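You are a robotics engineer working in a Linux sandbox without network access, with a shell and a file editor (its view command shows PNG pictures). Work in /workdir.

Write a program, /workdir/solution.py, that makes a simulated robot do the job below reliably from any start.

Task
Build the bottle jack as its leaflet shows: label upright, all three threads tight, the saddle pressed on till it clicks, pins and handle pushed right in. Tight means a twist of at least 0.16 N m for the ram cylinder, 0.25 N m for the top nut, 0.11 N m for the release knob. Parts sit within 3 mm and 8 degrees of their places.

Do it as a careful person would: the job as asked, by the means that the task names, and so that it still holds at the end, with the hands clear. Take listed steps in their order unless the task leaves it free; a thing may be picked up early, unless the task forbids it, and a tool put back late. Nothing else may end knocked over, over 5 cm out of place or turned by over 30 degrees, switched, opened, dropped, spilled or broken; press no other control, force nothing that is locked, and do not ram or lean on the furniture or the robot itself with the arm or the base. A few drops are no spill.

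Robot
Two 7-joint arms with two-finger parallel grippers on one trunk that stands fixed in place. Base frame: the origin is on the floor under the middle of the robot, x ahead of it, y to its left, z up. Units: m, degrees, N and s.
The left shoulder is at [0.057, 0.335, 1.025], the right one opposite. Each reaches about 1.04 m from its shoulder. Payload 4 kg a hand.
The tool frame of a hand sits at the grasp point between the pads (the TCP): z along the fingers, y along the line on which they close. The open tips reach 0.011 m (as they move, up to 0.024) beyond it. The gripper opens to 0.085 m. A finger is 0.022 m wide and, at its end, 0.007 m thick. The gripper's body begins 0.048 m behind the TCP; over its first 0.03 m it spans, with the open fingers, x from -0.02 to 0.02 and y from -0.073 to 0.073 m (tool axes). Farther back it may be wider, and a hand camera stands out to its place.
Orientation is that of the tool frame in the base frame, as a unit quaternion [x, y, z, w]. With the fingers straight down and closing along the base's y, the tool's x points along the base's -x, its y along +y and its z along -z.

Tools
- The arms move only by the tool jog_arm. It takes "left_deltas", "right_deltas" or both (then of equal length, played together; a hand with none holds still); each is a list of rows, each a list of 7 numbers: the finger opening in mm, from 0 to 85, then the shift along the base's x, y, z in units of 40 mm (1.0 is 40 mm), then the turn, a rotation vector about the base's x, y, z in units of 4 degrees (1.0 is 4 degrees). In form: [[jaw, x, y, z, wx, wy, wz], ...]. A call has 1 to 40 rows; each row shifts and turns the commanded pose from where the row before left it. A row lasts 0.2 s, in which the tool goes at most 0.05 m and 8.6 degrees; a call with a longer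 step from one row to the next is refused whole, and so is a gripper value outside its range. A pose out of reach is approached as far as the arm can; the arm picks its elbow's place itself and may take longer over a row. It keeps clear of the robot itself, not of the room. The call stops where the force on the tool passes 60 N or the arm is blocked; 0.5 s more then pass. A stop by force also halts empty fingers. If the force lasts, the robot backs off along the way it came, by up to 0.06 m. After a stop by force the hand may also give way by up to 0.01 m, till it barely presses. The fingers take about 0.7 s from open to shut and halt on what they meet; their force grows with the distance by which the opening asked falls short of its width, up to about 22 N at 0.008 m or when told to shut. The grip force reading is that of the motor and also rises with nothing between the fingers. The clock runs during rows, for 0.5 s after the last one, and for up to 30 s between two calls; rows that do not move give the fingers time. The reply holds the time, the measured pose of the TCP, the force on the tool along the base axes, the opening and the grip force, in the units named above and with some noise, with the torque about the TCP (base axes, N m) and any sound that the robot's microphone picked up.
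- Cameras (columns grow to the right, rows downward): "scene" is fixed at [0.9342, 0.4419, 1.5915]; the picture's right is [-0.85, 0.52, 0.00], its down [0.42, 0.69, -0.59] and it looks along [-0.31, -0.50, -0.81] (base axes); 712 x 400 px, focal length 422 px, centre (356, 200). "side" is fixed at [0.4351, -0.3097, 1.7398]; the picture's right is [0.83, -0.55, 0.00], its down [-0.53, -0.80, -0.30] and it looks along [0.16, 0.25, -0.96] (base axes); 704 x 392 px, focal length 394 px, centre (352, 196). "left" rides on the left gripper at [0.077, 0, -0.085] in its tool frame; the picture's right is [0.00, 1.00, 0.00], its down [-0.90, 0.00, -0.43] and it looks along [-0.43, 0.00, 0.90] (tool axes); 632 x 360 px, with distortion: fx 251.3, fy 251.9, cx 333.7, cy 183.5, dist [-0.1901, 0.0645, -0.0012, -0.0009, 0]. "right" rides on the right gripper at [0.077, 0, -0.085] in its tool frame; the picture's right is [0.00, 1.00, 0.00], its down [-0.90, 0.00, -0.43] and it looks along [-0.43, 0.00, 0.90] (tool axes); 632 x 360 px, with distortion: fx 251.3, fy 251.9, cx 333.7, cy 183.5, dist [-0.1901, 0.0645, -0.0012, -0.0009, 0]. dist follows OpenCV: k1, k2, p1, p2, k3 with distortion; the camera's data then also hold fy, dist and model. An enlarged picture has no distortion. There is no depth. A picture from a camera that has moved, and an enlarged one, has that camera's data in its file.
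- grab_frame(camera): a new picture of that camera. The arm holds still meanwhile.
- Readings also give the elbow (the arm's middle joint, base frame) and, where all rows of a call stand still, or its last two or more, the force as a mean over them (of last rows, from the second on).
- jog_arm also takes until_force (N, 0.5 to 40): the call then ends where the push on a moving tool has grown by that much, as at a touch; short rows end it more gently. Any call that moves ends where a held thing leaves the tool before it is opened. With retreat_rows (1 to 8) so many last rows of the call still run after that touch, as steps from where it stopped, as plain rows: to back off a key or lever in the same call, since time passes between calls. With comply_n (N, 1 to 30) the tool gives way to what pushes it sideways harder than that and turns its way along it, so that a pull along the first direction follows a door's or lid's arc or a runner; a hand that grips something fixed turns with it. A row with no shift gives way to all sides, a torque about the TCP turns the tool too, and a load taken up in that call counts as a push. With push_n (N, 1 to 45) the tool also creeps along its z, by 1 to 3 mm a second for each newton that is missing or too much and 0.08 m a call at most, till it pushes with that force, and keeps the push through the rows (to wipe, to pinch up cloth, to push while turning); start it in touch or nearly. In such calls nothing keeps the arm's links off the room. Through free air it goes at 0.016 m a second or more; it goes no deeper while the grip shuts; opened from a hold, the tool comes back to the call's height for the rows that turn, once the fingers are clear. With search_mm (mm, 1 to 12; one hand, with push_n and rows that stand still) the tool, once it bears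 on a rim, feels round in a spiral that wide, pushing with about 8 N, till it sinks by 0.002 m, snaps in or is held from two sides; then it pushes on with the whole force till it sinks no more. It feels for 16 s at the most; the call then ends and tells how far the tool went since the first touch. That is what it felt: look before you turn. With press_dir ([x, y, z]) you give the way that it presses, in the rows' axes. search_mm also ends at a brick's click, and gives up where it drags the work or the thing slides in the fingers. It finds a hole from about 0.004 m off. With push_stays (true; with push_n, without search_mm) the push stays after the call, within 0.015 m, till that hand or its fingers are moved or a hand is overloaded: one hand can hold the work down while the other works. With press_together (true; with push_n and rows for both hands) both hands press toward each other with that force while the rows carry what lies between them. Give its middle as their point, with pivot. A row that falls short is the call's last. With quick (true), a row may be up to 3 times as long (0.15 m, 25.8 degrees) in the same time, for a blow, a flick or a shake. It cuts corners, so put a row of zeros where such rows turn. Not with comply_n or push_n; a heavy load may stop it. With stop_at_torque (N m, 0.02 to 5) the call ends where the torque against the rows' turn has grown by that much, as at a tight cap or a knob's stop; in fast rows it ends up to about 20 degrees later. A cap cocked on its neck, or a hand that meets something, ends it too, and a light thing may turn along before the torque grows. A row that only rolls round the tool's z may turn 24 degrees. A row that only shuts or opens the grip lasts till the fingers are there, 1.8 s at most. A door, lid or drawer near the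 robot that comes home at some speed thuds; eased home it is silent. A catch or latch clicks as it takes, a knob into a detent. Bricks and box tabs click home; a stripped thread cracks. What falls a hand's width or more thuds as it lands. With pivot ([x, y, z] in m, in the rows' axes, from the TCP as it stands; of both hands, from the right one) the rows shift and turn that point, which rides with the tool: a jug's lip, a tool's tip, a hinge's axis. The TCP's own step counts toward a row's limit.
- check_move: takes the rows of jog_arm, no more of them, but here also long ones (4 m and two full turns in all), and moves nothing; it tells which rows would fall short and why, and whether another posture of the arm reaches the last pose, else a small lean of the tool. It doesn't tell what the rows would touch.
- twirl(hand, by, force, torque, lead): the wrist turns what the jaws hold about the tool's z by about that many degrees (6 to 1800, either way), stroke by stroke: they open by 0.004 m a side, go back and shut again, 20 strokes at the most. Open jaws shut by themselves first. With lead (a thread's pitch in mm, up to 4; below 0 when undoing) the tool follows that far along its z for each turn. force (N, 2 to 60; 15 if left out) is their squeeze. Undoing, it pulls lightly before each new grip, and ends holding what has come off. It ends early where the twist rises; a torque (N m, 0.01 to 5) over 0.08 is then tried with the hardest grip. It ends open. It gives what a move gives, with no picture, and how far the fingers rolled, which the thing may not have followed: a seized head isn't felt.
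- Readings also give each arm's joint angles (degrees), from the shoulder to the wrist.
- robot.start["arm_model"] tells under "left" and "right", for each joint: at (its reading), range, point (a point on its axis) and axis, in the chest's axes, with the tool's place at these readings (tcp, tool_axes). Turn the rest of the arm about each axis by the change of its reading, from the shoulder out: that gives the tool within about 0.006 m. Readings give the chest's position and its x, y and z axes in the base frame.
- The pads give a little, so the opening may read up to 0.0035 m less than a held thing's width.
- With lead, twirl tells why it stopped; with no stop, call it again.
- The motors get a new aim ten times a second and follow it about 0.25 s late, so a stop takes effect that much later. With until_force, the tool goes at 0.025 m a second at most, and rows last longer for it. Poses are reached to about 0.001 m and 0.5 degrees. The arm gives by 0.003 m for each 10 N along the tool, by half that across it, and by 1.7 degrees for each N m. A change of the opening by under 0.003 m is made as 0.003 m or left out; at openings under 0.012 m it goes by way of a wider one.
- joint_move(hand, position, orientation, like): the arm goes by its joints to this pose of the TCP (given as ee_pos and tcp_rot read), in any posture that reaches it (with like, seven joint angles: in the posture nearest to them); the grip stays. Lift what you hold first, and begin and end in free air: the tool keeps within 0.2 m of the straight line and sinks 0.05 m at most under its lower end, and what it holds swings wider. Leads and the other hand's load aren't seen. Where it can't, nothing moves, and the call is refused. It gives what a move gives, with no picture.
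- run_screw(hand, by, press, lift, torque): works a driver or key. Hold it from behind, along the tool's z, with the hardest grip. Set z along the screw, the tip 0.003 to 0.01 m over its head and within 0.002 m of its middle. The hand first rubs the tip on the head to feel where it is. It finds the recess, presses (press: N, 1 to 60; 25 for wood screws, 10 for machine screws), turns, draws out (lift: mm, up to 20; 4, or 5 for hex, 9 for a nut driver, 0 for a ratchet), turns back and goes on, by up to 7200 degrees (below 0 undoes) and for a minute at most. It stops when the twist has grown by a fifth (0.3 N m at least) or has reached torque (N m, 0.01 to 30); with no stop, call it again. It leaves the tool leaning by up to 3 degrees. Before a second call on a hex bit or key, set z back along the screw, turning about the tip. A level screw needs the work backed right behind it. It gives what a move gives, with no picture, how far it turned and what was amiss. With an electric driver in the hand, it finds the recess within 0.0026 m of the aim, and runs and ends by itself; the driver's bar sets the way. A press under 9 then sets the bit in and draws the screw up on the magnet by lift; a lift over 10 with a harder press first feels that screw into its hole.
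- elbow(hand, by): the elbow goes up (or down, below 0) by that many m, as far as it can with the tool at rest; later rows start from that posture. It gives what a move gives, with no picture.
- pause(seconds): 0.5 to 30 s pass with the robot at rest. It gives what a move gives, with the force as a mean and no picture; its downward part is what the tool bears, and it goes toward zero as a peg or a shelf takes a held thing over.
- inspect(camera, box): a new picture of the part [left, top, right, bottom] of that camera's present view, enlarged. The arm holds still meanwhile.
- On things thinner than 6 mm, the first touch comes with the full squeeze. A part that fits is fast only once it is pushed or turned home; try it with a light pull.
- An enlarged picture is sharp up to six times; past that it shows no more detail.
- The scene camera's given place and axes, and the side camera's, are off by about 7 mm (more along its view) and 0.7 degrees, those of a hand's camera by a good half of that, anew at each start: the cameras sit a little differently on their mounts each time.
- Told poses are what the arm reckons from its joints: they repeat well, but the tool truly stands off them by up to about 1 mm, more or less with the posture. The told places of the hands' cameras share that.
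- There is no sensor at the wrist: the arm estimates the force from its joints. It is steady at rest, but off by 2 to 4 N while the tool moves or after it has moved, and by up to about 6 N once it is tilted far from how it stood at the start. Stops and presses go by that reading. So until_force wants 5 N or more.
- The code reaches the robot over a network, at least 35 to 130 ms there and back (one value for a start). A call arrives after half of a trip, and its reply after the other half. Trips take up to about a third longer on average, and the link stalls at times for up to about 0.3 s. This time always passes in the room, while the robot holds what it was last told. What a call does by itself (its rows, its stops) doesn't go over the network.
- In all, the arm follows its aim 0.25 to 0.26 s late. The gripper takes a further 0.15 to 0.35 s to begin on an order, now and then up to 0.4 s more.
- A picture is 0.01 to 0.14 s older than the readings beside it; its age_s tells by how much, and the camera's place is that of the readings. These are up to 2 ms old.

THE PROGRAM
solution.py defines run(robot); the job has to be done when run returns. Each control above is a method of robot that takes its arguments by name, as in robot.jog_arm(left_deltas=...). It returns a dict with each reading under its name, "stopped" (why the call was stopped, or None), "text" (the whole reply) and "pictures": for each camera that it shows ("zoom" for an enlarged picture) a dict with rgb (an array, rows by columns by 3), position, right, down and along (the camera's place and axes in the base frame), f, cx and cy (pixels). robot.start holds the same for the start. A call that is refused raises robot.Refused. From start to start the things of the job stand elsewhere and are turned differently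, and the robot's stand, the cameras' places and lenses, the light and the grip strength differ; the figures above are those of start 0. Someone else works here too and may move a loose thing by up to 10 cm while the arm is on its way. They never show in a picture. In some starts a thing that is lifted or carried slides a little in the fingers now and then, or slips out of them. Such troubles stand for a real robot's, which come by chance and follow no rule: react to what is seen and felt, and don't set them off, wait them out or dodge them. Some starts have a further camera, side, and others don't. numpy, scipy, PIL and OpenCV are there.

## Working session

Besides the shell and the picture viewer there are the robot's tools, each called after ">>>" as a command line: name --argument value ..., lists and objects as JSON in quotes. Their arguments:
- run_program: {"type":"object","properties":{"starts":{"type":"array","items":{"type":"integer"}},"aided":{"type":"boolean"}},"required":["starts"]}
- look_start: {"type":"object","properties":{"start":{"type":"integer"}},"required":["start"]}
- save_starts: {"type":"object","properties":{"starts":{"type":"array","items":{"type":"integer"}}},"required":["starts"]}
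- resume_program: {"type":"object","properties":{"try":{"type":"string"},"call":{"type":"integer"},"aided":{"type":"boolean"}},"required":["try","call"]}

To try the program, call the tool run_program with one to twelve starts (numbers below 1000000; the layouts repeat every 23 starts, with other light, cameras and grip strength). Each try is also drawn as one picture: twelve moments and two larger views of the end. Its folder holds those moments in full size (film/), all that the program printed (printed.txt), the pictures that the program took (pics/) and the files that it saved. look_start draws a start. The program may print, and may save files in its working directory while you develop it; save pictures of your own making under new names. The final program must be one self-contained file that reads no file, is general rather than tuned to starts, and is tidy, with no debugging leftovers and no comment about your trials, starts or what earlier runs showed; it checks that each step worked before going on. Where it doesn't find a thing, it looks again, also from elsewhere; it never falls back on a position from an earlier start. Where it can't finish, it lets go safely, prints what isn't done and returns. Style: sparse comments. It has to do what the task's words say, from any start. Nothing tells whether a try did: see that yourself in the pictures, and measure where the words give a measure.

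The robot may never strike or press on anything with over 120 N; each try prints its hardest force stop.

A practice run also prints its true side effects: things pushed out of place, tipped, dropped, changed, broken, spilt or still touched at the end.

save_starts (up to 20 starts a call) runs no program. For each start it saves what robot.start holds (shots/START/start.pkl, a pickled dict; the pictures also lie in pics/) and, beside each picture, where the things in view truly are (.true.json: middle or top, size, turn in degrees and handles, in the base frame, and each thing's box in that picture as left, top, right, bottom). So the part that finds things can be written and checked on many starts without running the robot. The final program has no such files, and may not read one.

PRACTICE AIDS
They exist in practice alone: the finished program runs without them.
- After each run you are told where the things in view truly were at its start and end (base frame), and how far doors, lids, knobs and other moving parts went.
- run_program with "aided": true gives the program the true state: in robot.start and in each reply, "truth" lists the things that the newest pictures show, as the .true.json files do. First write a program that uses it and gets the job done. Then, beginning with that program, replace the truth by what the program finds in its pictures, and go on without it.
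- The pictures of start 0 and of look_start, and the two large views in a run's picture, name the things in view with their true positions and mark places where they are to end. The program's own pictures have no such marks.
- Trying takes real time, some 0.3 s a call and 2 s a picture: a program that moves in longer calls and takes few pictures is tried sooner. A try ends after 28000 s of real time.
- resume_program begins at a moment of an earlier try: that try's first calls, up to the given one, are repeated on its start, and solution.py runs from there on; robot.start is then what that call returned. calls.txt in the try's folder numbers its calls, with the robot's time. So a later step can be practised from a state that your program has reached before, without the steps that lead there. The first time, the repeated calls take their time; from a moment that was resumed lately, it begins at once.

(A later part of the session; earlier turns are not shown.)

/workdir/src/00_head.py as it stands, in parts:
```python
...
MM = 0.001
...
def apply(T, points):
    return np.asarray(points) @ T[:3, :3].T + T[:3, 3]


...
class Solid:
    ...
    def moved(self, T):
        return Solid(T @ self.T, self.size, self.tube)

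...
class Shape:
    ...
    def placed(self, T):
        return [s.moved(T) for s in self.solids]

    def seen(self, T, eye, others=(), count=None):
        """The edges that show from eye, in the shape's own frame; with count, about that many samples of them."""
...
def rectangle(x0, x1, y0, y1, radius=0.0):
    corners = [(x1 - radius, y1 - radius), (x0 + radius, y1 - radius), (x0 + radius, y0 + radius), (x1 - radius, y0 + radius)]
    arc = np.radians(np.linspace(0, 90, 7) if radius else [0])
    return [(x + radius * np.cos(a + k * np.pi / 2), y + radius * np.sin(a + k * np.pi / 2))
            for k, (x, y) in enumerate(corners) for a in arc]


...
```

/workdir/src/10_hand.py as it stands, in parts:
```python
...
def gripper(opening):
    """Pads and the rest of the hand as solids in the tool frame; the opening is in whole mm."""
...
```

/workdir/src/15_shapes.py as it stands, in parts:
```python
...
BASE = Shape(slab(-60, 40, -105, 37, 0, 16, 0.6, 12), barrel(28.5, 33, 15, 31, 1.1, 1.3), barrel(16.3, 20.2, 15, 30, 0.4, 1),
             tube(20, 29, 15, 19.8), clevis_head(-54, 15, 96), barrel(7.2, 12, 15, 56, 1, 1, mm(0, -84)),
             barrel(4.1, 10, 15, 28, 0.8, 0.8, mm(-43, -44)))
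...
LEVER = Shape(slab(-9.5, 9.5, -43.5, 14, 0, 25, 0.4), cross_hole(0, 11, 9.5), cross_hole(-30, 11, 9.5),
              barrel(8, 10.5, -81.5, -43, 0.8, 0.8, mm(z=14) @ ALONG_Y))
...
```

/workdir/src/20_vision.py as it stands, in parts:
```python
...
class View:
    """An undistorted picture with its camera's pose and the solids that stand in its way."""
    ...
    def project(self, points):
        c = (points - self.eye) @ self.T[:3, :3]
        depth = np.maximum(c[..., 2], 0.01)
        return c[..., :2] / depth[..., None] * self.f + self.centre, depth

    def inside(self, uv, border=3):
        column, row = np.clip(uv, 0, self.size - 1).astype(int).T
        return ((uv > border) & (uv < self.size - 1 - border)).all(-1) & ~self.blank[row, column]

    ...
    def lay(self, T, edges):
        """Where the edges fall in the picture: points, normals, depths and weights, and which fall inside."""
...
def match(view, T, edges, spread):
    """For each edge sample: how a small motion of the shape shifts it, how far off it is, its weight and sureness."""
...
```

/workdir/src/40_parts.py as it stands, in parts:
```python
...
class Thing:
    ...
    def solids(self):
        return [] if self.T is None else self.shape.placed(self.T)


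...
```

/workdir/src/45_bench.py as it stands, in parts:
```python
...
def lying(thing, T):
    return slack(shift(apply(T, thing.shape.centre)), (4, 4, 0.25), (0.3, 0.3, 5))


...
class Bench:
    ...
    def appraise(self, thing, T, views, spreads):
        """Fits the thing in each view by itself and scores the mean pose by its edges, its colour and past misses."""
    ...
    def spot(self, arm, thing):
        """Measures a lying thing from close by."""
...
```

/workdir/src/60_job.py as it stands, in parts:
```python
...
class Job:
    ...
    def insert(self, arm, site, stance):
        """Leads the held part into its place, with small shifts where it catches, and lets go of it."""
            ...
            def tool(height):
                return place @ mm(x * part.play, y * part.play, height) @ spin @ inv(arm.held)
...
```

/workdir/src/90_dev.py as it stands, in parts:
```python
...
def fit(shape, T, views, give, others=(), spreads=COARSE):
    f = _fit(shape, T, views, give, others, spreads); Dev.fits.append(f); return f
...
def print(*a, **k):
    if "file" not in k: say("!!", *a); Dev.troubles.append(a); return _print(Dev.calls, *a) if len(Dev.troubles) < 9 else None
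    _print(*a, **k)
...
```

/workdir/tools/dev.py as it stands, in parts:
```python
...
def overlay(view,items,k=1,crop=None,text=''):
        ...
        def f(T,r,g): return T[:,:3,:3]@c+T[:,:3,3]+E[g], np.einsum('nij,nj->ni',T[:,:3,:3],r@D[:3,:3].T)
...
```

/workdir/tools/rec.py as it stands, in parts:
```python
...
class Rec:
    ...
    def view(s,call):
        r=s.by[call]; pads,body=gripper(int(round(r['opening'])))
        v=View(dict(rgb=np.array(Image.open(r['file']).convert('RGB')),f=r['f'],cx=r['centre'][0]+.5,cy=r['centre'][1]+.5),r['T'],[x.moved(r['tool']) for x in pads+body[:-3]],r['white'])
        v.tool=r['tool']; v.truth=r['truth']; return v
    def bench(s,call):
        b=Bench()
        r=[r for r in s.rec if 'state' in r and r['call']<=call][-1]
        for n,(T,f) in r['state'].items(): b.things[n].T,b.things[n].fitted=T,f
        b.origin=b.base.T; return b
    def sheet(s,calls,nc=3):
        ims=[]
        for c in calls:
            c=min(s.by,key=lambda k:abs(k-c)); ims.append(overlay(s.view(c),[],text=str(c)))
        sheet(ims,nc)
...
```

View /tmp/m.png

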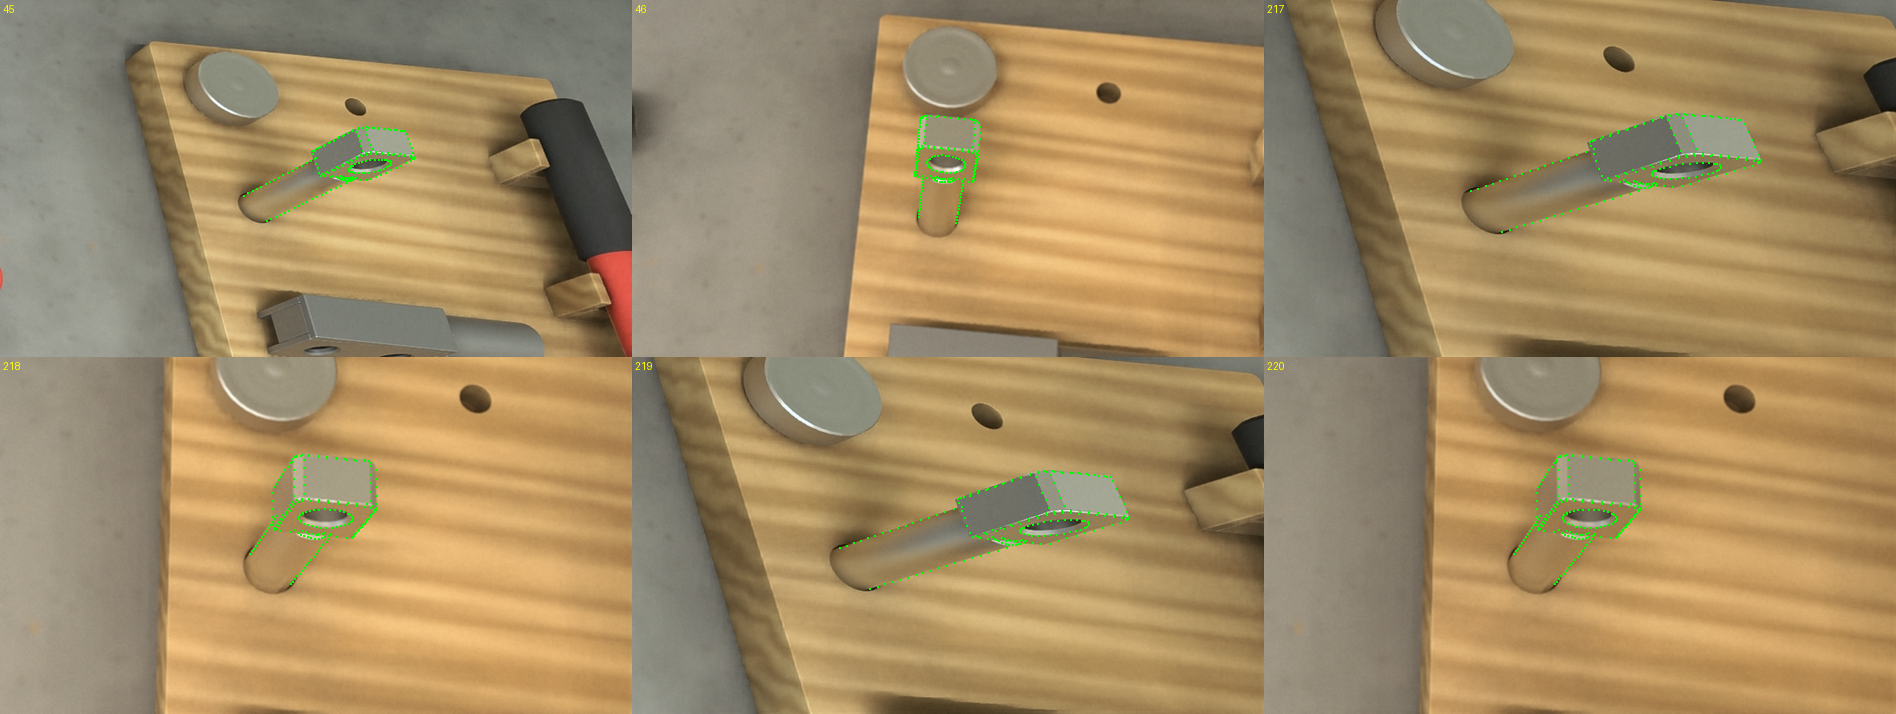

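```bash
cd /workdir && ls runs | tr '\n' ' '; for d in runs/*; do if grep -qi "ring" $d/printed.txt 2>/dev/null; then echo "== $d"; grep -i -m14 "ring\|wiper" $d/printed.txt | cut -c1-190; fi; done | head -120
```

```text
002_start0 003_start0 004_start0 005_start0 006_start15 007_start14 008_start14 009_start14 010_start14 011_start14 012_start14 013_start14 014_start14 015_start14 016_start0 017_start0 018_start0 019_start14 020_start14 021_start14 022_start14 023_start14 024_start14 025_start14 026_start14 027_start14 028_start14 029_start14 030_start14 031_start14 032_start14 033_start14 034_start14 035_start14 036_start14 037_start14 038_start14 039_start14 040_start14 041_start14 042_start14 043_start14 044_start14 045_start0 045_start14 046_start0 047_start4 == runs/005_start0
[{'name': 'tank o-ring', 'centre': [0.633, 0.124, 0.769], 'size': [0.058, 0.058, 0.006], 'yaw': -89.0, 'tilt': 0, 'foot_top_z': [0.766, 0.772]}, {'name': 'oil tank', 'centre': [0.703, 0.334,
[{'name': 'tank o-ring', 'centre': [0.633, 0.124, 0.769], 'size': [0.058, 0.058, 0.006], 'yaw': -89.0, 'tilt': 0, 'foot_top_z': [0.766, 0.772]}, {'name': 'oil tank', 'centre': [0.703, 0.334,
['tank o-ring', 'oil tank', 'jack ram', 'wiper ring', 'pump plunger', 'pump lever', 'clevis pin', 'clevis pin', 'jack handle', 'ram cylinder', 'top nut', 'jack saddle', 'release knob', 'jack
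== runs/011_start14
down t220.9 [530.3 158.6 785.6] y0.0 F[1.2 1.7 0.3] T[-0.32, 0.34, 0.05] o68.3 g0.1  tank o-ring [0.53, 0.159, 0.769] y-90 t0
60 t222.3 [530.3 158.8 786. ] y0.0 F[1.2 1.7 0.3] T[-0.31, 0.34, 0.04] o60.5 g0.0  tank o-ring [0.53, 0.159, 0.769] y-90 t0
57 t223.9 [530.3 158.8 786. ] y0.0 F[1.2 1.7 0.3] T[-0.33, 0.33, 0.05] o57.1 g0.1  tank o-ring [0.53, 0.159, 0.769] y-90 t0
54 t225.5 [530.4 158.7 786. ] y0.0 F[1.2 1.6 0.4] T[-0.32, 0.33, 0.03] o56.3 g5.9  tank o-ring [0.53, 0.159, 0.769] y-90 t0
51 t226.8 [530.3 158.8 786.2] y0.0 F[1.3 1.6 0.4] T[-0.31, 0.33, 0.04] o56.3 g18.8  tank o-ring [0.53, 0.159, 0.769] y-90 t0
up t227.9 [530.2 159.6 801.4] y0.0 F[-0.9  1.6 -1.4] T[-0.37, -0.19, -0.25] o50.1 g0.1 ['stopped in row 2 (left hand): the held thing left the tool; the commanded pose is now the measured on
over t230.9 [599.5  -5.9 814.2] y-0.3 F[-5.6  7.2 23.1] T[-1.3, 0.01, -0.28] o50.1 g1.1  tank o-ring [0.53, 0.16, 0.769] y-90 t0
low t233.2 [600.2  -6.5 811.6] y-0.9 F[-12.4  13.2  45.4] T[-2.63, -0.25, -0.68] o51.2 g4.1  tank o-ring [0.53, 0.16, 0.769] y-90 t0
open t234.6 [602.2  -4.2 808.5] y-1.0 F[0.3 0.8 3.4] T[-0.21, 0.25, -0.23] o61.9 g2.1 ['stops so far: 1, the hardest at 60 N', 'stopped in row 1 (left hand): the force on the tool passed its
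tank o-ring [0.53, 0.16, 0.769] y-90 t0 | jack base [0.589, -0.042, 0.788] y-90 t0
== runs/012_start14
up2 t239.7 [529.1 159.2 791.6] y-0.1 F[-0.3  1.4  0.7] T[-0.26, -0.03, -0.16] o50.4 g0.1  tank o-ring [0.53, 0.158, 0.769] y-90 t0
up10 t241.4 [529.1 158.9 799.6] y-0.1 F[-0.2  0.5  0. ] T[-0.12, 0.02, -0.27] o50.4 g0.0  tank o-ring [0.53, 0.158, 0.769] y-90 t0
up2 t249.7 [530.1 158.  791.6] y-0.1 F[-0.9  1.2  2.5] T[-0.3, 0.1, -0.14] o50.4 g0.5  tank o-ring [0.531, 0.158, 0.769] y-90 t0
up10 t251.4 [529.2 158.2 798.8] y-0.1 F[0.2 1.1 0.9] T[-0.29, 0.29, -0.26] o50.4 g0.1  tank o-ring [0.53, 0.158, 0.769] y-90 t0
up2 t259.6 [530.2 159.3 789.9] y-0.1 F[-0.3  1.7  2.4] T[-0.27, 0.07, 0.09] o49.3 g0.0 ['stopped in row 3 (left hand): the held thing left the tool; the commanded pose is now the measured on
up10 t261.3 [530.7 159.6 798.1] y-0.1 F[0.3 2.5 0.5] T[-0.49, 0.15, -0.01] o49.3 g0.1  tank o-ring [0.531, 0.154, 0.77] y-90 t7
up2 t270.1 [529.9 158.9 788.7] y-0.1 F[0.3 2.3 0.6] T[-0.47, -0.01, -0.05] o50.1 g0.0  tank o-ring [0.53, 0.151, 0.769] y-90 t10
up10 t271.9 [530.7 159.2 797.3] y-0.1 F[-0.7  1.1  0.1] T[-0.45, -0.13, -0.11] o50.1 g0.0  tank o-ring [0.53, 0.151, 0.769] y-90 t10
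up2 t279.9 [530.1 159.  787.9] y-0.1 F[ 0.5  1.2 -0.1] T[-0.26, 0.1, -0.13] o50.1 g0.1  tank o-ring [0.53, 0.149, 0.769] y-90 t19
up10 t281.7 [530.2 158.5 796. ] y-0.1 F[-1.   2.  -0.3] T[-0.43, -0.06, -0.23] o50.1 g0.1  tank o-ring [0.53, 0.149, 0.769] y-90 t19
== runs/013_start14
down t220.2 [530.5 157.8 783.5] y90.0 F[-0.4  1.3  0.3] T[-0.35, 0.09, 0.01] o68.3 g0.1  tank o-ring [0.53, 0.159, 0.769] y-90 t0
grip t222.4 [530.6 158.  783.8] y90.0 F[-0.4  1.2  0.2] T[-0.34, 0.08, 0.02] o56.3 g20.4  tank o-ring [0.53, 0.159, 0.769] y-90 t0
up t223.6 [530.5 158.7 805.2] y90.2 F[1.5 1.5 0.6] T[-0.39, 0.26, -0.29] o59.9 g0.5 ['stopped in row 3 (left hand): the held thing left the tool; the commanded pose is now the measured one']
over t228.5 [597.6  -5.6 799.5] y90.0 F[0.6 0.6 1.1] T[-0.26, 0.14, -0.03] o50.4 g0.1  tank o-ring [0.531, 0.158, 0.769] y-91 t0
low t230.5 [599.   -5.7 792.3] y90.0 F[0.  1.5 1. ] T[-0.48, -0.09, 0.01] o50.4 g0.1 ['stopped in row 5 (left hand): the force on the tool changed by as much as was asked; the commanded pose
open t233.6 [597.3  -6.2 792. ] y90.0 F[ 0.5  2.2 -0.1] T[-0.47, 0.14, -0.11] o64.4 g0.0  tank o-ring [0.531, 0.158, 0.769] y-91 t0
tank o-ring [0.531, 0.158, 0.769] y-91 t0 | jack base [0.588, -0.039, 0.788] y-90 t0
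== runs/014_start14
grip t223.2 [529.8 159.2 782.8] y90.0 F[0.  1.4 0. ] T[-0.38, 0.1, 0.05] o56.3 g20.6  tank o-ring [0.53, 0.159, 0.769] y-90 t0
up t225.1 [530.2 159.1 787. ] y90.0 F[-2.   3.1  9.7] T[-0.42, 0.25, -0.13] o50.7 g9.7  tank o-ring [0.53, 0.158, 0.771] y-91 t1
up t226.2 [530.5 158.8 788. ] y90.0 F[1.4 1.6 0.8] T[-0.26, 0.25, -0.15] o50.4 g1.9 ['stopped in row 1 (left hand): the held thing left the tool; the commanded pose is now the measured one']
up t227.6 [530.8 158.6 792. ] y90.0 F[-1.7  0.5  1.3] T[-0.16, -0.23, -0.25] o48.7 g0.1  tank o-ring [0.53, 0.157, 0.769] y-88 t0
up t228.9 [530.6 158.6 796.4] y90.0 F[0.1 0.9 0.5] T[-0.21, 0.02, -0.25] o48.7 g0.0  tank o-ring [0.53, 0.157, 0.769] y-88 t0
up t230.3 [530.8 158.6 801.9] y90.0 F[-0.4  1.4  0.4] T[-0.44, -0.12, -0.2] o48.7 g0.0  tank o-ring [0.53, 0.157, 0.769] y-88 t0
up t231.6 [530.8 158.7 808. ] y90.0 F[-0.9  1.7 -0.2] T[-0.47, -0.19, -0.27] o48.7 g0.0  tank o-ring [0.53, 0.157, 0.769] y-88 t0
up t233.0 [531.2 158.3 816.2] y90.0 F[-0.5  1.9 -1.6] T[-0.42, -0.12, -0.26] o48.7 g0.0  tank o-ring [0.53, 0.157, 0.769] y-88 t0
grip t238.4 [529.6 159.1 783.6] y90.0 F[0.  1.7 0.4] T[-0.35, 0.02, 0.03] o56.3 g20.4  tank o-ring [0.529, 0.157, 0.769] y-89 t0
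up t240.3 [529.5 159.1 785.4] y90.0 F[ 0.4  1.8 -0.7] T[-0.35, 0.11, -0.11] o56.0 g21.5  tank o-ring [0.529, 0.157, 0.769] y-88 t0
up t241.5 [529.3 159.  788.1] y90.0 F[-0.2  0.8  2.6] T[-0.35, 0.15, -0.14] o48.7 g0.7 ['stopped in row 3 (left hand): the held thing left the tool; the commanded pose is now the measured on
up t242.8 [529.5 159.1 792.8] y90.0 F[-0.3  1.8 -0.6] T[-0.49, -0.01, -0.09] o48.4 g0.0  tank o-ring [0.529, 0.159, 0.769] y-88 t0
up t244.2 [529.7 159.1 795.8] y90.0 F[-0.1  1.3 -1.4] T[-0.37, 0.0, -0.1] o48.4 g0.1  tank o-ring [0.529, 0.159, 0.769] y-88 t0
up t245.5 [529.4 159.1 802.3] y90.0 F[ 1.1  0.6 -1.2] T[-0.21, 0.12, -0.2] o48.4 g0.0  tank o-ring [0.529, 0.159, 0.769] y-88 t0
== runs/015_start14
59 t222.3 [529.3 159.6 780.2] y90.0 F[-0.1  0.8  0. ] T[-0.25, 0.07, 0.06] o59.1 g0.0  tank o-ring [0.53, 0.159, 0.769] y-90 t0
56 t223.8 [529.3 159.6 780.2] y90.0 F[0.  0.8 0. ] T[-0.26, 0.09, 0.06] o56.3 g0.0  tank o-ring [0.529, 0.159, 0.769] y-90 t0
53 t225.3 [529.3 159.5 780.3] y90.0 F[0.  0.9 0. ] T[-0.26, 0.08, 0.06] o56.0 g8.0  tank o-ring [0.529, 0.159, 0.769] y-90 t0
50 t227.1 [529.4 159.5 780.4] y90.0 F[0.3 0.7 0.1] T[-0.25, 0.08, 0.05] o56.0 g19.4  tank o-ring [0.529, 0.159, 0.769] y-90 t0
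30 t228.8 [529.7 159.3 780.4] y90.0 F[0.4 0.6 3.2] T[-0.25, 0.17, 0.06] o56.0 g34.1  tank o-ring [0.53, 0.158, 0.769] y-90 t0
up t230.3 [529.6 159.2 780.5] y90.0 F[0.2 1.  0.6] T[-0.27, 0.12, 0.07] o56.0 g34.2  tank o-ring [0.53, 0.158, 0.769] y-90 t0 | jack ram [0.63, 0.255, 0.82] y-90 t0 | ram cylinder [0.706, -0
up t232.2 [529.9 159.1 781.9] y90.1 F[0.  2.  0.5] T[-0.35, 0.1, -0.07] o56.0 g35.0  tank o-ring [0.53, 0.158, 0.769] y-90 t0 | jack ram [0.63, 0.255, 0.82] y-90 t0 | ram cylinder [0.706, -0
up t234.2 [529.7 159.3 782.9] y90.1 F[1.4 1.1 0.6] T[-0.22, 0.33, -0.11] o56.0 g34.7  tank o-ring [0.53, 0.159, 0.769] y-90 t0 | jack ram [0.63, 0.255, 0.82] y-90 t0 | ram cylinder [0.706, -
up t236.2 [529.5 159.3 784.1] y90.1 F[-0.5  1.3 -0.2] T[-0.3, 0.07, -0.15] o54.9 g33.9  tank o-ring [0.529, 0.158, 0.769] y-90 t0 | jack ram [0.63, 0.255, 0.82] y-90 t0 | ram cylinder [0.706
up t238.4 [529.4 159.3 784.5] y90.2 F[ 0.1  2.1 -0.6] T[-0.44, 0.18, -0.11] o56.3 g34.7  tank o-ring [0.529, 0.158, 0.769] y-90 t0 | jack ram [0.63, 0.255, 0.82] y-90 t0 | ram cylinder [0.70
up t240.2 [530.5 159.3 793.1] y90.2 F[1.6 0.9 2.5] T[-0.17, 0.03, -0.17] o30.5 g3.7 ['stopped in row 3 (left hand): the held thing left the tool; the commanded pose is now the measured one']
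up t241.9 [529.5 158.5 793.3] y90.2 F[-1.3  1.9  3.5] T[-0.5, -0.11, 0.04] o29.1 g0.1 ['stopped in row 3 (left hand): the held thing left the tool; the commanded pose is now the measured one
up t243.4 [529.7 158.6 794.3] y90.2 F[0.7 2.7 0. ] T[-0.64, 0.11, 0.0] o29.1 g0.1  tank o-ring [0.542, 0.158, 0.768] y-92 t18 | jack ram [0.63, 0.255, 0.82] y-90 t0 | ram cylinder [0.706, -0
up t244.9 [529.4 158.6 795.3] y90.2 F[1.7 1.3 0.8] T[-0.36, 0.28, -0.04] o29.1 g0.1  tank o-ring [0.542, 0.158, 0.768] y-92 t18 | jack ram [0.63, 0.255, 0.82] y-90 t0 | ram cylinder [0.706, 
== runs/016_start0
grip t7.5 [633.1 124.5 783. ] y0.1 F[ 1.2 -0.5  1. ] T[-0.07, 0.05, 0.1] o56.4 g4.9  tank o-ring [0.633, 0.125, 0.769] y-89 t0
up t8.7 [632.8 124.5 785.7] y0.1 F[ 1.4 -0.1  1.1] T[0.02, 0.05, 0.04] o54.7 g2.5 ['stopped in row 3 (left hand): the held thing left the tool; the commanded pose is now the measured one'] t
up t9.8 [633.1 124.6 789.5] y0.1 F[1.5 0.  1.5] T[0.05, 0.13, 0.02] o53.6 g0.6 ['stopped in row 3 (left hand): the held thing left the tool; the commanded pose is now the measured one'] tank
up t11.0 [633.  124.4 792.7] y0.1 F[1.5 0.  0. ] T[0.07, 0.16, 0.03] o53.2 g0.0  tank o-ring [0.633, 0.125, 0.769] y-89 t0
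up t12.3 [632.9 124.5 795.3] y0.1 F[ 1.1 -0.2 -0.3] T[0.1, 0.03, 0.06] o53.2 g0.1  tank o-ring [0.633, 0.125, 0.769] y-89 t0
UP t13.3 [632.9 124.5 825.9] y0.1 F[1.7 0.3 0.1] T[0.07, 0.17, 0.03] o53.2 g0.0  tank o-ring [0.633, 0.125, 0.769] y-89 t0
grip t20.2 [633.2 124.1 782.5] y0.1 F[1.2 0.6 2. ] T[-0.05, 0.07, -0.07] o56.4 g12.9  tank o-ring [0.633, 0.124, 0.769] y-89 t0
up t22.4 [634.1 124.2 788.3] y0.0 F[1.5 0.3 0.7] T[-0.03, 0.13, -0.02] o52.4 g3.3 ['stopped in row 3 (left hand): the held thing left the tool; the commanded pose is now the measured one'] t
up t23.5 [633.8 124.7 791.1] y0.0 F[1.1 0.8 0.6] T[-0.12, 0.15, -0.01] o49.6 g0.0 ['stopped in row 3 (left hand): the held thing left the tool; the commanded pose is now the measured one'] t
up t24.8 [633.7 124.9 794.7] y0.0 F[ 0.5  0.8 -0.4] T[-0.07, 0.1, -0.04] o49.6 g0.1  tank o-ring [0.632, 0.128, 0.77] y-89 t4
up t26.1 [633.6 124.8 797.2] y0.0 F[ 0.2  0.2 -0.2] T[-0.06, -0.08, 0.01] o49.6 g0.1  tank o-ring [0.632, 0.128, 0.77] y-89 t4
UP t27.1 [633.7 125.  827.3] y0.0 F[ 2.3 -0.2 -1.3] T[0.02, 0.24, 0.12] o49.6 g0.0  tank o-ring [0.632, 0.128, 0.77] y-89 t4
grip t37.9 [643.5 218.8 786.5] y0.0 F[ 1.3 -0.2  0.3] T[0.07, 0.12, 0.04] o33.6 g4.6  wiper ring [0.643, 0.219, 0.769] y-89 t0
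up t39.2 [643.  218.9 788.6] y0.0 F[ 1.3 -0.4 -0.8] T[0.14, 0.13, -0.06] o33.3 g4.6  wiper ring [0.642, 0.219, 0.769] y-89 t0
== runs/017_start0
1 0.76 grip t8.1 [633.3 123.6 780.6] y0.1 F[1.2 0.7 0.2] T[-0.09, 0.14, 0.17] o56.0 g1.3  tank o-ring [0.633, 0.124, 0.769] y-89 t0
    UP t9.4 [633.1 123.6 820.6] y0.1 F[ 1.6 -0.2 -0.3] T[0.09, 0.18, 0.03] o55.7 g0.9  tank o-ring [0.633, 0.124, 0.805] y-89 t0
3 0.76 grip t17.3 [633.3 124.2 779.8] y0.1 F[0.  0.1 1.5] T[0.04, 0.02, 0.05] o56.0 g5.8  tank o-ring [0.633, 0.124, 0.769] y-89 t0
    UP t18.5 [633.  124.5 817.2] y0.1 F[ 0.8 -0.3 -0.3] T[0.09, 0.14, -0.05] o52.8 g0.1 ['stopped in row 3 (left hand): the held thing left the tool; the commanded pose is now the measured o
3 0.763 grip t25.9 [632.6 124.7 782.6] y0.1 F[0.6 0.6 0.9] T[0.02, -0.03, 0.04] o56.4 g6.0  tank o-ring [0.634, 0.125, 0.769] y-88 t0
    UP t26.9 [633.  124.7 823.5] y0.1 F[ 2.2  0.6 -1.2] T[-0.19, 0.12, 0.1] o52.8 g0.0 ['stopped in row 2 (left hand): the held thing left the tool; the commanded pose is now the measured on
3 0.766 grip t34.4 [632.5 124.7 784.7] y0.0 F[0.8 0.1 1.3] T[0.0, 0.12, 0.01] o56.4 g6.4  tank o-ring [0.633, 0.125, 0.769] y-88 t0
    UP t35.5 [633.2 124.2 819.9] y0.0 F[ 1.1  0.3 -0.6] T[0.08, 0.18, -0.09] o52.8 g0.1 ['stopped in row 3 (left hand): the held thing left the tool; the commanded pose is now the measured o
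3 0.767 grip t43.4 [633.6 124.3 787.5] y0.0 F[ 3.  -0.7  1.9] T[0.01, 0.24, 0.04] o56.0 g4.1  tank o-ring [0.632, 0.125, 0.769] y-88 t1
    UP t44.5 [634.4 125.1 821.1] y0.0 F[0.9 1.2 1.4] T[-0.23, -0.03, -0.03] o53.6 g0.0 ['stopped in row 3 (left hand): the held thing left the tool; the commanded pose is now the measured on
6 0.76 grip t52.9 [633.6 123.6 780.4] y0.0 F[1.7 1.5 0.9] T[-0.21, 0.23, 0.07] o56.0 g13.2  tank o-ring [0.632, 0.124, 0.769] y-90 t0
    UP t53.9 [633.7 123.9 820.8] y0.0 F[1.3 0.1 0.3] T[0.03, 0.07, 0.05] o49.2 g0.0 ['stopped in row 2 (left hand): the held thing left the tool; the commanded pose is now the measured one']
10 0.76 grip t62.7 [632.1 124.7 780.5] y0.1 F[-0.9  1.5  2.4] T[0.33, 0.15, -0.04] o53.6 g21.6  tank o-ring [0.632, 0.125, 0.775] y-89 t13
    UP t63.8 [632.6 124.4 820.2] y-0.1 F[ 1.6  0.2 -7.7] T[-0.06, 0.13, -0.21] o53.6 g21.8  tank o-ring [0.633, 0.124, 0.811] y-89 t10
== runs/018_start0
1 0.76 grip t8.1 [633.3 123.6 780.6] y0.1 F[1.2 0.7 0.2] T[-0.09, 0.14, 0.17] o56.0 g1.3  tank o-ring [0.633, 0.124, 0.769] y-89 t0
    UP t9.0 [633.4 123.3 795.1] y0.1 F[ 0.4 -0.3 -0.2] T[0.12, -0.05, 0.17] o55.7 g0.9  tank o-ring [0.633, 0.123, 0.779] y-89 t0
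    0.0557 0.6 tank o-ring [0.633, 0.124, 0.779] y-89 t0
    0.0557 0.5 tank o-ring [0.633, 0.124, 0.779] y-89 t0
    0.0557 0.6 tank o-ring [0.633, 0.124, 0.779] y-89 t0
0.5 0.76 grip t29.2 [633.  124.  779.7] y0.1 F[1.1 0.8 1.1] T[0.03, 0.05, 0.04] o56.0 g0.9  tank o-ring [0.633, 0.124, 0.769] y-89 t0
    UP t30.6 [633.  123.8 795.7] y0.1 F[1.  0.1 0.4] T[0.07, 0.06, 0.06] o56.0 g0.6  tank o-ring [0.633, 0.124, 0.781] y-89 t0
    0.056 1.1 tank o-ring [0.633, 0.124, 0.78] y-89 t0
    0.056 0.4 tank o-ring [0.633, 0.124, 0.78] y-89 t0
    0.056 0.5 tank o-ring [0.633, 0.124, 0.78] y-89 t0
1.5 0.76 grip t50.9 [633.2 123.3 779.7] y0.1 F[0.6 0.9 0.3] T[-0.02, -0.05, 0.0] o56.0 g2.0  tank o-ring [0.632, 0.123, 0.769] y-89 t0
    UP t51.7 [632.6 123.3 794.9] y0.1 F[1.4 0.7 0.7] T[0.0, 0.22, -0.04] o55.3 g1.0  tank o-ring [0.632, 0.124, 0.779] y-89 t0
    0.0553 1.0 tank o-ring [0.632, 0.124, 0.779] y-89 t0
    0.0553 0.4 tank o-ring [0.632, 0.124, 0.779] y-89 t0
== runs/019_start14
grip t222.8 [529.7 159.4 779.9] y90.0 F[-0.4  0.6  0. ] T[-0.23, 0.06, 0.07] o56.0 g2.0  tank o-ring [0.53, 0.159, 0.769] y-90 t0
up t224.4 [530.5 159.6 795.1] y90.0 F[ 0.4  1.9 -0.6] T[-0.49, 0.12, -0.07] o55.7 g0.7  tank o-ring [0.53, 0.159, 0.781] y-90 t0
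up t226.1 [529.8 159.6 840.3] y90.0 F[ 0.7 -0.1 -0.3] T[0.0, 0.3, -0.21] o55.7 g0.1  tank o-ring [0.53, 0.159, 0.827] y-90 t0
grip t230.9 [529.5 159.8 780.1] y90.0 F[0.6 1.6 1.6] T[-0.39, 0.08, -0.01] o56.0 g1.9  tank o-ring [0.529, 0.159, 0.769] y-90 t0
up t232.4 [530.2 160.2 795.8] y90.0 F[-0.3  1.5 -0.8] T[-0.35, -0.02, -0.32] o55.7 g1.0  tank o-ring [0.53, 0.159, 0.781] y-90 t0
up t234.2 [529.8 160.1 841. ] y90.0 F[ 0.   2.1 -0.4] T[-0.33, 0.07, -0.13] o55.7 g0.1  tank o-ring [0.529, 0.159, 0.769] y-90 t0
grip t238.9 [530.1 158.7 779.6] y90.0 F[0.4 1.3 0.8] T[-0.36, 0.08, 0.03] o55.7 g0.4  tank o-ring [0.53, 0.159, 0.77] y-90 t2
up t240.5 [529.6 158.4 794.8] y90.0 F[ 0.8 -0.6 -1. ] T[-0.07, 0.04, -0.35] o55.7 g0.8  tank o-ring [0.529, 0.159, 0.785] y-90 t2
up t242.2 [529.3 158.3 840. ] y90.0 F[-0.4 -0.1 -0.8] T[-0.23, 0.02, -0.01] o55.7 g0.8  tank o-ring [0.529, 0.159, 0.831] y-90 t2
over t246.4 [597.7  -5.  801. ] y90.0 F[0.7 2.1 1.2] T[-0.58, 0.24, -0.06] o55.7 g0.4  tank o-ring [0.597, -0.004, 0.784] y-90 t2
```

```bash
cd /workdir && export OMP_NUM_THREADS=1 OPENBLAS_NUM_THREADS=1 && sed -E 's/np\.float64\(([^)]*)\)/\1/g' runs/047_start4/log.txt | grep identify | awk '$1<=248 || ($1>755 && $1<792)' | cut -c1-135; cat > /tmp/a.py <<'EOF'
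import sys; sys.path.insert(0,'/workdir/tools')
from rec import *
R=Rec('047'); ims=[]
for c,n in ((690,'lever'),):
    v=R.view(c); b=R.bench(c); p=b.things[n]; b.spot(type('A',(),{'shoot':lambda s,*a:v})(),p)
    ims.append(overlay(v,[(p.shape,p.T,b.solids(p))],k=1,text=str(c)))
for c in (697,698):
    v=R.view(c); b=R.bench(699 if c==697 else 701); r=[r for r in R.rec if r['kind']=='load' and r['call']==702][0]
    L=v.tool@r['held']
    ims.append(overlay(v,[(BASE,b.base.T,b.solids(b.base)+LEVER.placed(L)),(LEVER,L,b.solids())],text=str(c)))
sheet(ims)
EOF
python3 /tmp/a.py
```

```text
  36    17  identify seal board True rough [0.65, 0.65, 0.61, 0.59] zoom [] [531.6 199.7 753.6] yaw 12 e[-1.4 -0.3 -1.4] y-78 t0
  36    17  identify pump board True rough [0.55, 0.55, 0.46, 0.45] zoom [] [ 598.8 -316.1  759.1] yaw -6 e[-2.2 -0.1  0.1] y-96 t0
  36    17  identify base True rough [0.69, 0.36, 0.29, 0.26] zoom [] [587.3 -40.2 787.7] yaw -0 
  36    17  identify release knob False rough [0.05] zoom [] 
  38    17  identify O-ring True rough [0.72] zoom [0.87] [451.5 136.5 769.5] yaw 12 e[-1.5 -0.5  0.5] y-78 t0
  38    17  identify ram cylinder False rough [0.08] zoom [] 
  38    17  identify oil tank False rough [0.04] zoom [] 
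  40    17  identify ram True rough [0.71] zoom [0.74] [528.2 251.7 820.5] yaw 9 e[-1.8 -1.3  0.5] y-78 t0
  40    17  identify top nut False rough [0.04] zoom [] 
  42    17  identify wiper ring True rough [0.75] zoom [0.84] [443.  231.6 769.5] yaw 12 e[-1.  -0.4  0.5] y-78 t0
  44    17  identify saddle True rough [0.65] zoom [0.59] [ 702.9 -260.7  757.9] yaw -6 e[-2.1  0.3 -0.1] y-96 t0
  46    17  identify plunger True rough [0.41] zoom [0.42] [ 643.7 -254.4  785.9] yaw -6 e[-2.3 -0.4 -0.1] y-96 t0
  48    17  identify lever True rough [0.63] zoom [0.57] [ 578.5 -281.9  770.6] yaw -6 e[-2.5  0.1 -0.4] y-96 t0
  50    17  identify post pin True rough [0.62] zoom [0.67] [ 522.7 -246.3  774.6] yaw 63 e[-1.3 -0.3 -0.4] y-96 t0
  52    17  identify plunger pin True rough [0.65] zoom [0.59] [ 516.9 -303.7  774.8] yaw 61 e[-2.1  0.3 -0.2] y-96 t0
  54    17  identify handle True rough [0.6] zoom [0.59] [ 592.5 -380.6  777.7] yaw -176 e[-2.5 -0.6 -0.3] y-6 t4
  54    17  identify release knob False rough [0.04] zoom [] 
  58    17  identify ram cylinder True rough [0.62, 0.62, 0.43, 0.34] zoom [0.63, 0.62] [403. -51. 756.] yaw 92 e[-1. -0. -0.] y-177 t9
  60    17  identify oil tank True rough [0.72, 0.18, 0.12, 0.08] zoom [0.69] [710.3  38.3 789.7] yaw -96 e[-1.7 -0.7 -0.3] y175 t0
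  62    17  identify top nut True rough [0.64, 0.4, 0.25, 0.24] zoom [0.59] [398.4  38.3 753. ] yaw 41 e[-1.6  0.3 -0. ] y-19 t0
  64    17  identify release knob True rough [0.75, 0.31, 0.26, 0.23] zoom [0.64] [ 682.3 -128.3  753.5] yaw -0 e[-2.7 -0.3  0.5] y163 
 198   397  identify seal board True rough [0.73] zoom [] [531.9 200.1 753.6] yaw 12 e[-1.1  0.1 -1.4] y-78 t0
 198   397  identify pump board True rough [0.69] zoom [] [ 599.3 -315.4  759.2] yaw -6 e[-1.7  0.6  0.2] y-96 t0
 198   397  identify base True rough [0.7] zoom [] [587.5 -40.  786.8] yaw -1 e[-1.5 -0.  -1.2] y-91 t0
 200   397  identify O-ring True rough [0.65] zoom [0.78] [450.7 136.9 769.4] yaw 12 e[-1.3 -0.1  0.4] y-78 t0
 202   397  identify ram cylinder True rough [0.47, 0.09] zoom [0.68] [402.8 -50.8 756. ] yaw 91 e[-1.2  0.2 -0. ] y-177 t90
 204   397  identify oil tank True rough [0.8, 0.06] zoom [0.77] [710.9  38.8 789.3] yaw -95 e[-1.1 -0.2 -0.7] y175 t0
 208   397  identify ram True rough [0.8, 0.79] zoom [0.79, 0.81] [529.1 254.1 820.5] yaw 9 e[-0.9  1.1  0.5] y-78 t0
 210   397  identify top nut True rough [0.45, 0.04] zoom [0.66] [398.1  38.3 753. ] yaw 41 e[-1.9  0.3 -0. ] y-19 t0
 212   397  identify wiper ring True rough [0.84, 0.82] zoom [0.88] [443.2 232.1 769.4] yaw 12 e[-0.8  0.1  0.4] y-78 t0
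 216   397  identify saddle True rough [0.71, 0.71] zoom [0.61, 0.62] [ 703.6 -260.3  757.8] yaw -6 e[-1.4  0.7 -0.2] y-96 t0
 220   397  identify plunger False rough [0.4, 0.4] zoom [0.41, 0.41] 
 224   397  identify lever True rough [0.63, 0.62] zoom [0.57, 0.57] [ 578.9 -281.6  770.7] yaw -6 e[-2.1  0.4 -0.3] y-96 t0
 228   397  identify post pin True rough [0.76, 0.75] zoom [0.67, 0.68] [ 522.9 -246.   774.6] yaw 73 e[-1.1  0.  -0.4] y-96 t0
 232   397  identify plunger pin True rough [0.74, 0.74] zoom [0.68, 0.68] [ 517.  -303.3  774.9] yaw 71 e[-2.   0.7 -0.1] y-96 t0
 236   397  identify handle True rough [0.65, 0.65] zoom [0.62, 0.61] [ 592.7 -380.5  777.7] yaw -178 e[-2.3 -0.5 -0.3] y-6 t4
 244   397  identify plunger False rough [0.32, 0.29, 0.27, 0.26] zoom [0.21, 0.17, 0.22, 0.28] 
 248   397  identify plunger False rough [0.29, 0.26, 0.23, 0.23] zoom [0.2, 0.16] 
 248   397  identify plunger False rough [0.24, 0.2] zoom [] 
 783  1416  identify seal board True rough [0.79] zoom [] [531.8 200.2 753.6] yaw 12 e[-1.2  0.2 -1.4] y-78 t0
 783  1416  identify pump board True rough [0.7] zoom [] [ 599.5 -315.1  759.4] yaw -6 e[-1.5  0.9  0.4] y-96 t0
 783  1416  identify base True rough [0.62] zoom [] [587.8 -40.4 787.2] yaw 0 e[-1.2  0.6 -0.8] y-90 t0
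 787  1416  identify plunger pin True rough [0.75, 0.75] zoom [0.68, 0.68] [ 517.1 -303.   775. ] yaw 30 e[-1.9  0.  -0. ] y-96 t0
 791  1416  identify handle True rough [0.66, 0.64] zoom [0.62, 0.61] [ 592.9 -380.2  777.8] yaw -179 e[-2.1 -0.2 -0.2] y-6 t4
```

View /tmp/m.png

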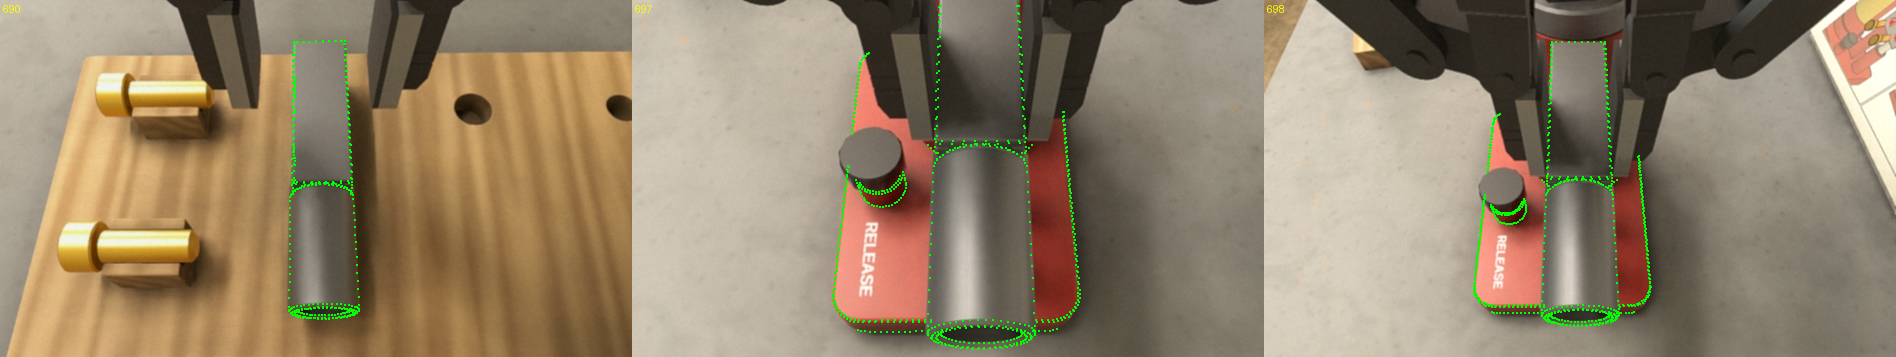

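```bash
cd /workdir && export OMP_NUM_THREADS=1 OPENBLAS_NUM_THREADS=1 && cat >> tools/dev.py <<'EOF'
def sureplot(v,shape,T,others=(),k=2,spread=0.3,text=''):
    e=shape.seen(T,v.eye,[*v.screens,*others]); ins=v.lay(T,e)[4]; J,off,w,sure=match(v,T,e,spread*MM)
    im=Image.fromarray(v.rgb).resize((v.size[0]*k,v.size[1]*k),Image.BICUBIC); d=ImageDraw.Draw(im)
    uv=(v.project(apply(T,e.at[ins]))[0]+.5)*k
    for (x,y),s in zip(uv,sure): d.rectangle([x-1,y-1,x,y],fill=(int(255*(1-s)),int(255*s),0 if s>.3 else 255))
    if len(uv):
        c=(uv.min(0)+uv.max(0))/2; h=np.ptp(uv,axis=0)/2+25; im=im.crop([*(c-h).astype(int),*(c+h).astype(int)])
    im=im.rotate(180); ImageDraw.Draw(im).text((3,3),text,fill=(255,255,0)); return im
EOF
cat > /tmp/a.py <<'EOF'
import sys; sys.path.insert(0,'/workdir/tools')
from rec import *
R=Rec('047'); ims=[]
b=R.bench(690); p=b.things['lever']; T=p.T
for c in (690,47,48):
    v=R.view(c); f=fit(LEVER,T,[v],lying(p,T),b.solids(p)); ims.append(sureplot(v,LEVER,f.T,b.solids(p),k=2,text=f'{c} {f.score:.2f}'))
print([t for t in v.truth if 'lever' in t['name']])
sheet(ims)
EOF
python3 /tmp/a.py
```

```text
[{'name': 'pump lever', 'centre': [0.581, -0.282, 0.771], 'size': [0.096, 0.021, 0.025], 'yaw': -96.0, 'tilt': 0, 'foot_top_z': [0.758, 0.783]}]
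```

View /tmp/m.png

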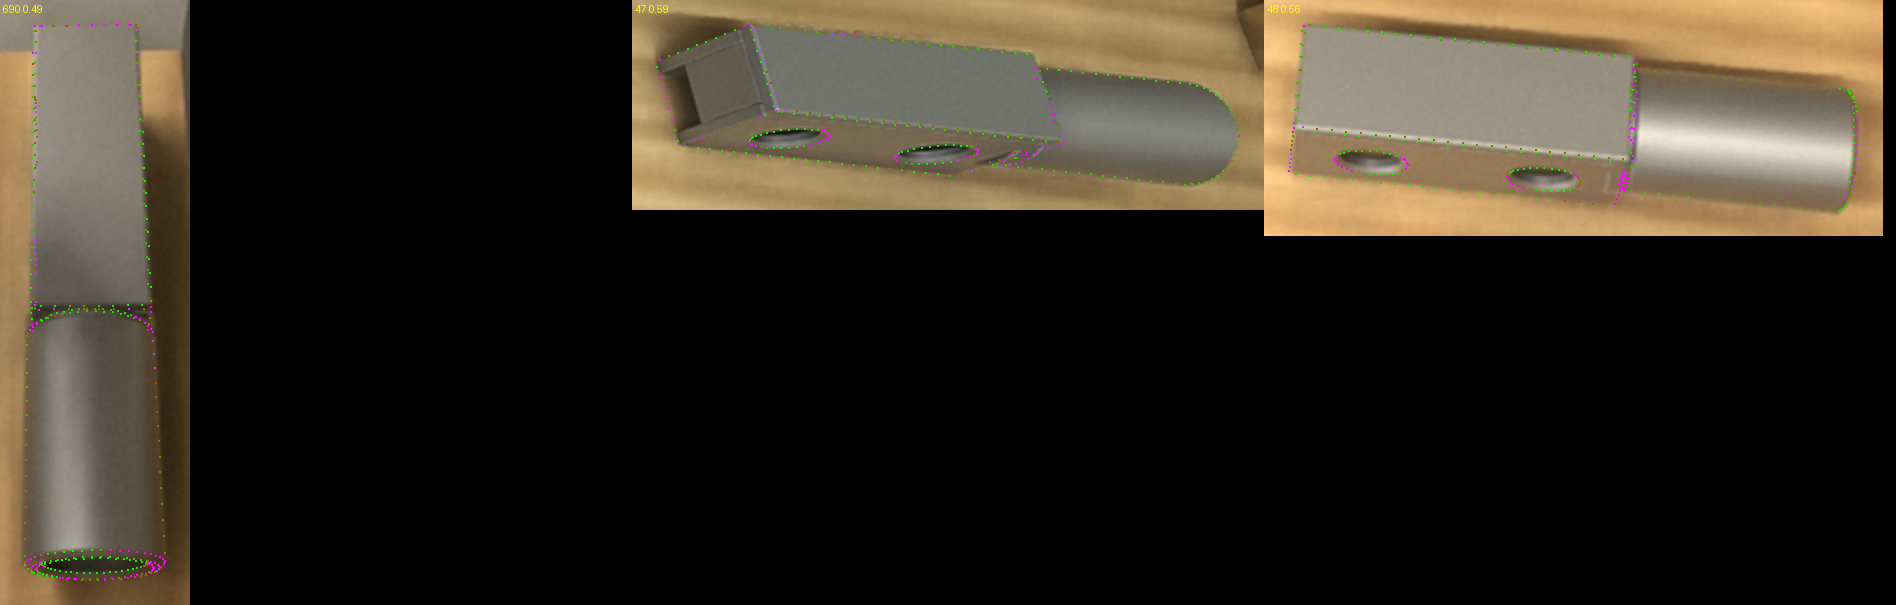

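```bash
cd /workdir && export OMP_NUM_THREADS=1 OPENBLAS_NUM_THREADS=1 && cat >> tools/rec.py <<'EOF'
def mosaics(R,call):
    out=[]; pads,body=gripper(85)
    for r in [r for r in R.rec if r['kind']=='mosaic' and r['call']<=call][-2:]:
        rgb=cv2.imdecode(r['png'],1); v=View(dict(rgb=rgb,f=r['f'],cx=r['centre'][0]+.5,cy=r['centre'][1]+.5),r['T'],[x.moved(r['tool']) for x in pads+body[:-3]],r['white'])
        v.blank=np.unpackbits(r['blank'])[:rgb.shape[0]*rgb.shape[1]].reshape(rgb.shape[:2])>0; out.append(v)
    return out
EOF
grep -a "load O-ring" runs/047_start4/log.txt | cut -c1-150; cat > /tmp/a.py <<'EOF'
import sys; sys.path.insert(0,'/workdir/tools')
from rec import *
R=Rec('047')
for call in (783,839,895):
    b=R.bench(call+8); ms=mosaics(R,call+4); out=[]
    for p in b.parts:
        if p.fitted:
            T=b.things[p.seat[0]].T@p.seat[1]; p.tints=None
            s=b.appraise(p,T,ms,(3,1.6,.9)).score; z=[]
            for c in range(call-20,call+9):
                if c in R.by:
                    v=R.view(c)
                    if v.inside(v.project(apply(T,p.shape.hull))[0]).all(): z.append(round(fit(p.shape,T,[v],lying(p,T),b.solids(p),(2,1,.6,.4)).score,2))
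            out.append(f'{p.name} {s:.2f} {z}')
    print(call,'; '.join(out))
EOF
python3 /tmp/a.py
```

```text
 169   368   load O-ring False s0.05/0.36x14 slid [0. 0. 0.] [0. 0. 0.] e[ 147.6 -143.4   24.3] y-78 t0
 268   471   load O-ring True s0.88/0.88x1 slid [ 0.  0. -0.] [ 0.   0.1 -0. ] e[-0.3 -0.3 -0.3] y179 t1
783 release knob 0.19 [0.19, 0.21, 0.06]; O-ring 0.51 [0.3]; ram cylinder 0.17 [0.17, 0.17, 0.17, 0.13, 0.13]; oil tank 0.08 [0.04, 0.03]; ram 0.16 [0.09, 0.08]; top nut 0.07 [0.03, 0.03, 0.03, 0.05, 0.05]; wiper ring 0.44 [0.23]; saddle 0.07 [0.12, 0.11, 0.07]; plunger 0.17 [0.12, 0.13, 0.14, 0.1, 0.13, 0.11, 0.13]; lever 0.27 [0.27, 0.27, 0.21, 0.16, 0.25, 0.15, 0.26, 0.15]; post pin 0.53 [0.31, 0.41, 0.4, 0.52, 0.47, 0.23, 0.29, 0.21, 0.3, 0.38, 0.43, 0.38, 0.45]
839 release knob 0.12 [0.15, 0.15, 0.11, 0.11, 0.13, 0.1, 0.13, 0.12]; O-ring 0.45 [0.37, 0.37, 0.37, 0.44, 0.43]; ram cylinder 0.10 [0.1, 0.09]; oil tank 0.05 [0.05]; ram 0.08 [0.06]; top nut 0.05 [0.03, 0.05]; wiper ring 0.31 [0.34, 0.38, 0.22]; saddle 0.16 [0.11, 0.12, 0.13, 0.11, 0.11, 0.1, 0.1]; plunger 0.13 [0.07, 0.16, 0.06, 0.14, 0.07, 0.14]; lever 0.19 [0.15, 0.15, 0.13, 0.13, 0.14, 0.13]; post pin 0.31 [0.26, 0.24, 0.25, 0.19, 0.14, 0.19, 0.14, 0.23, 0.22, 0.24, 0.17]
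895 release knob 0.16 [0.24, 0.06]; O-ring 0.44 [0.39, 0.36, 0.39, 0.37]; ram cylinder 0.12 [0.12, 0.12, 0.08]; oil tank 0.06 [0.04]; ram 0.21 [0.13, 0.12]; top nut 0.06 [0.04, 0.03, 0.03, 0.08, 0.06]; wiper ring 0.48 [0.37]; saddle 0.14 [0.13, 0.12, 0.09]; plunger 0.17 [0.14, 0.16, 0.15, 0.13, 0.15, 0.13, 0.15]; lever 0.23 [0.17, 0.13, 0.16]; post pin 0.46 [0.37, 0.38, 0.33, 0.48, 0.39, 0.4, 0.29, 0.22, 0.28, 0.21, 0.33, 0.36, 0.32, 0.38]
```

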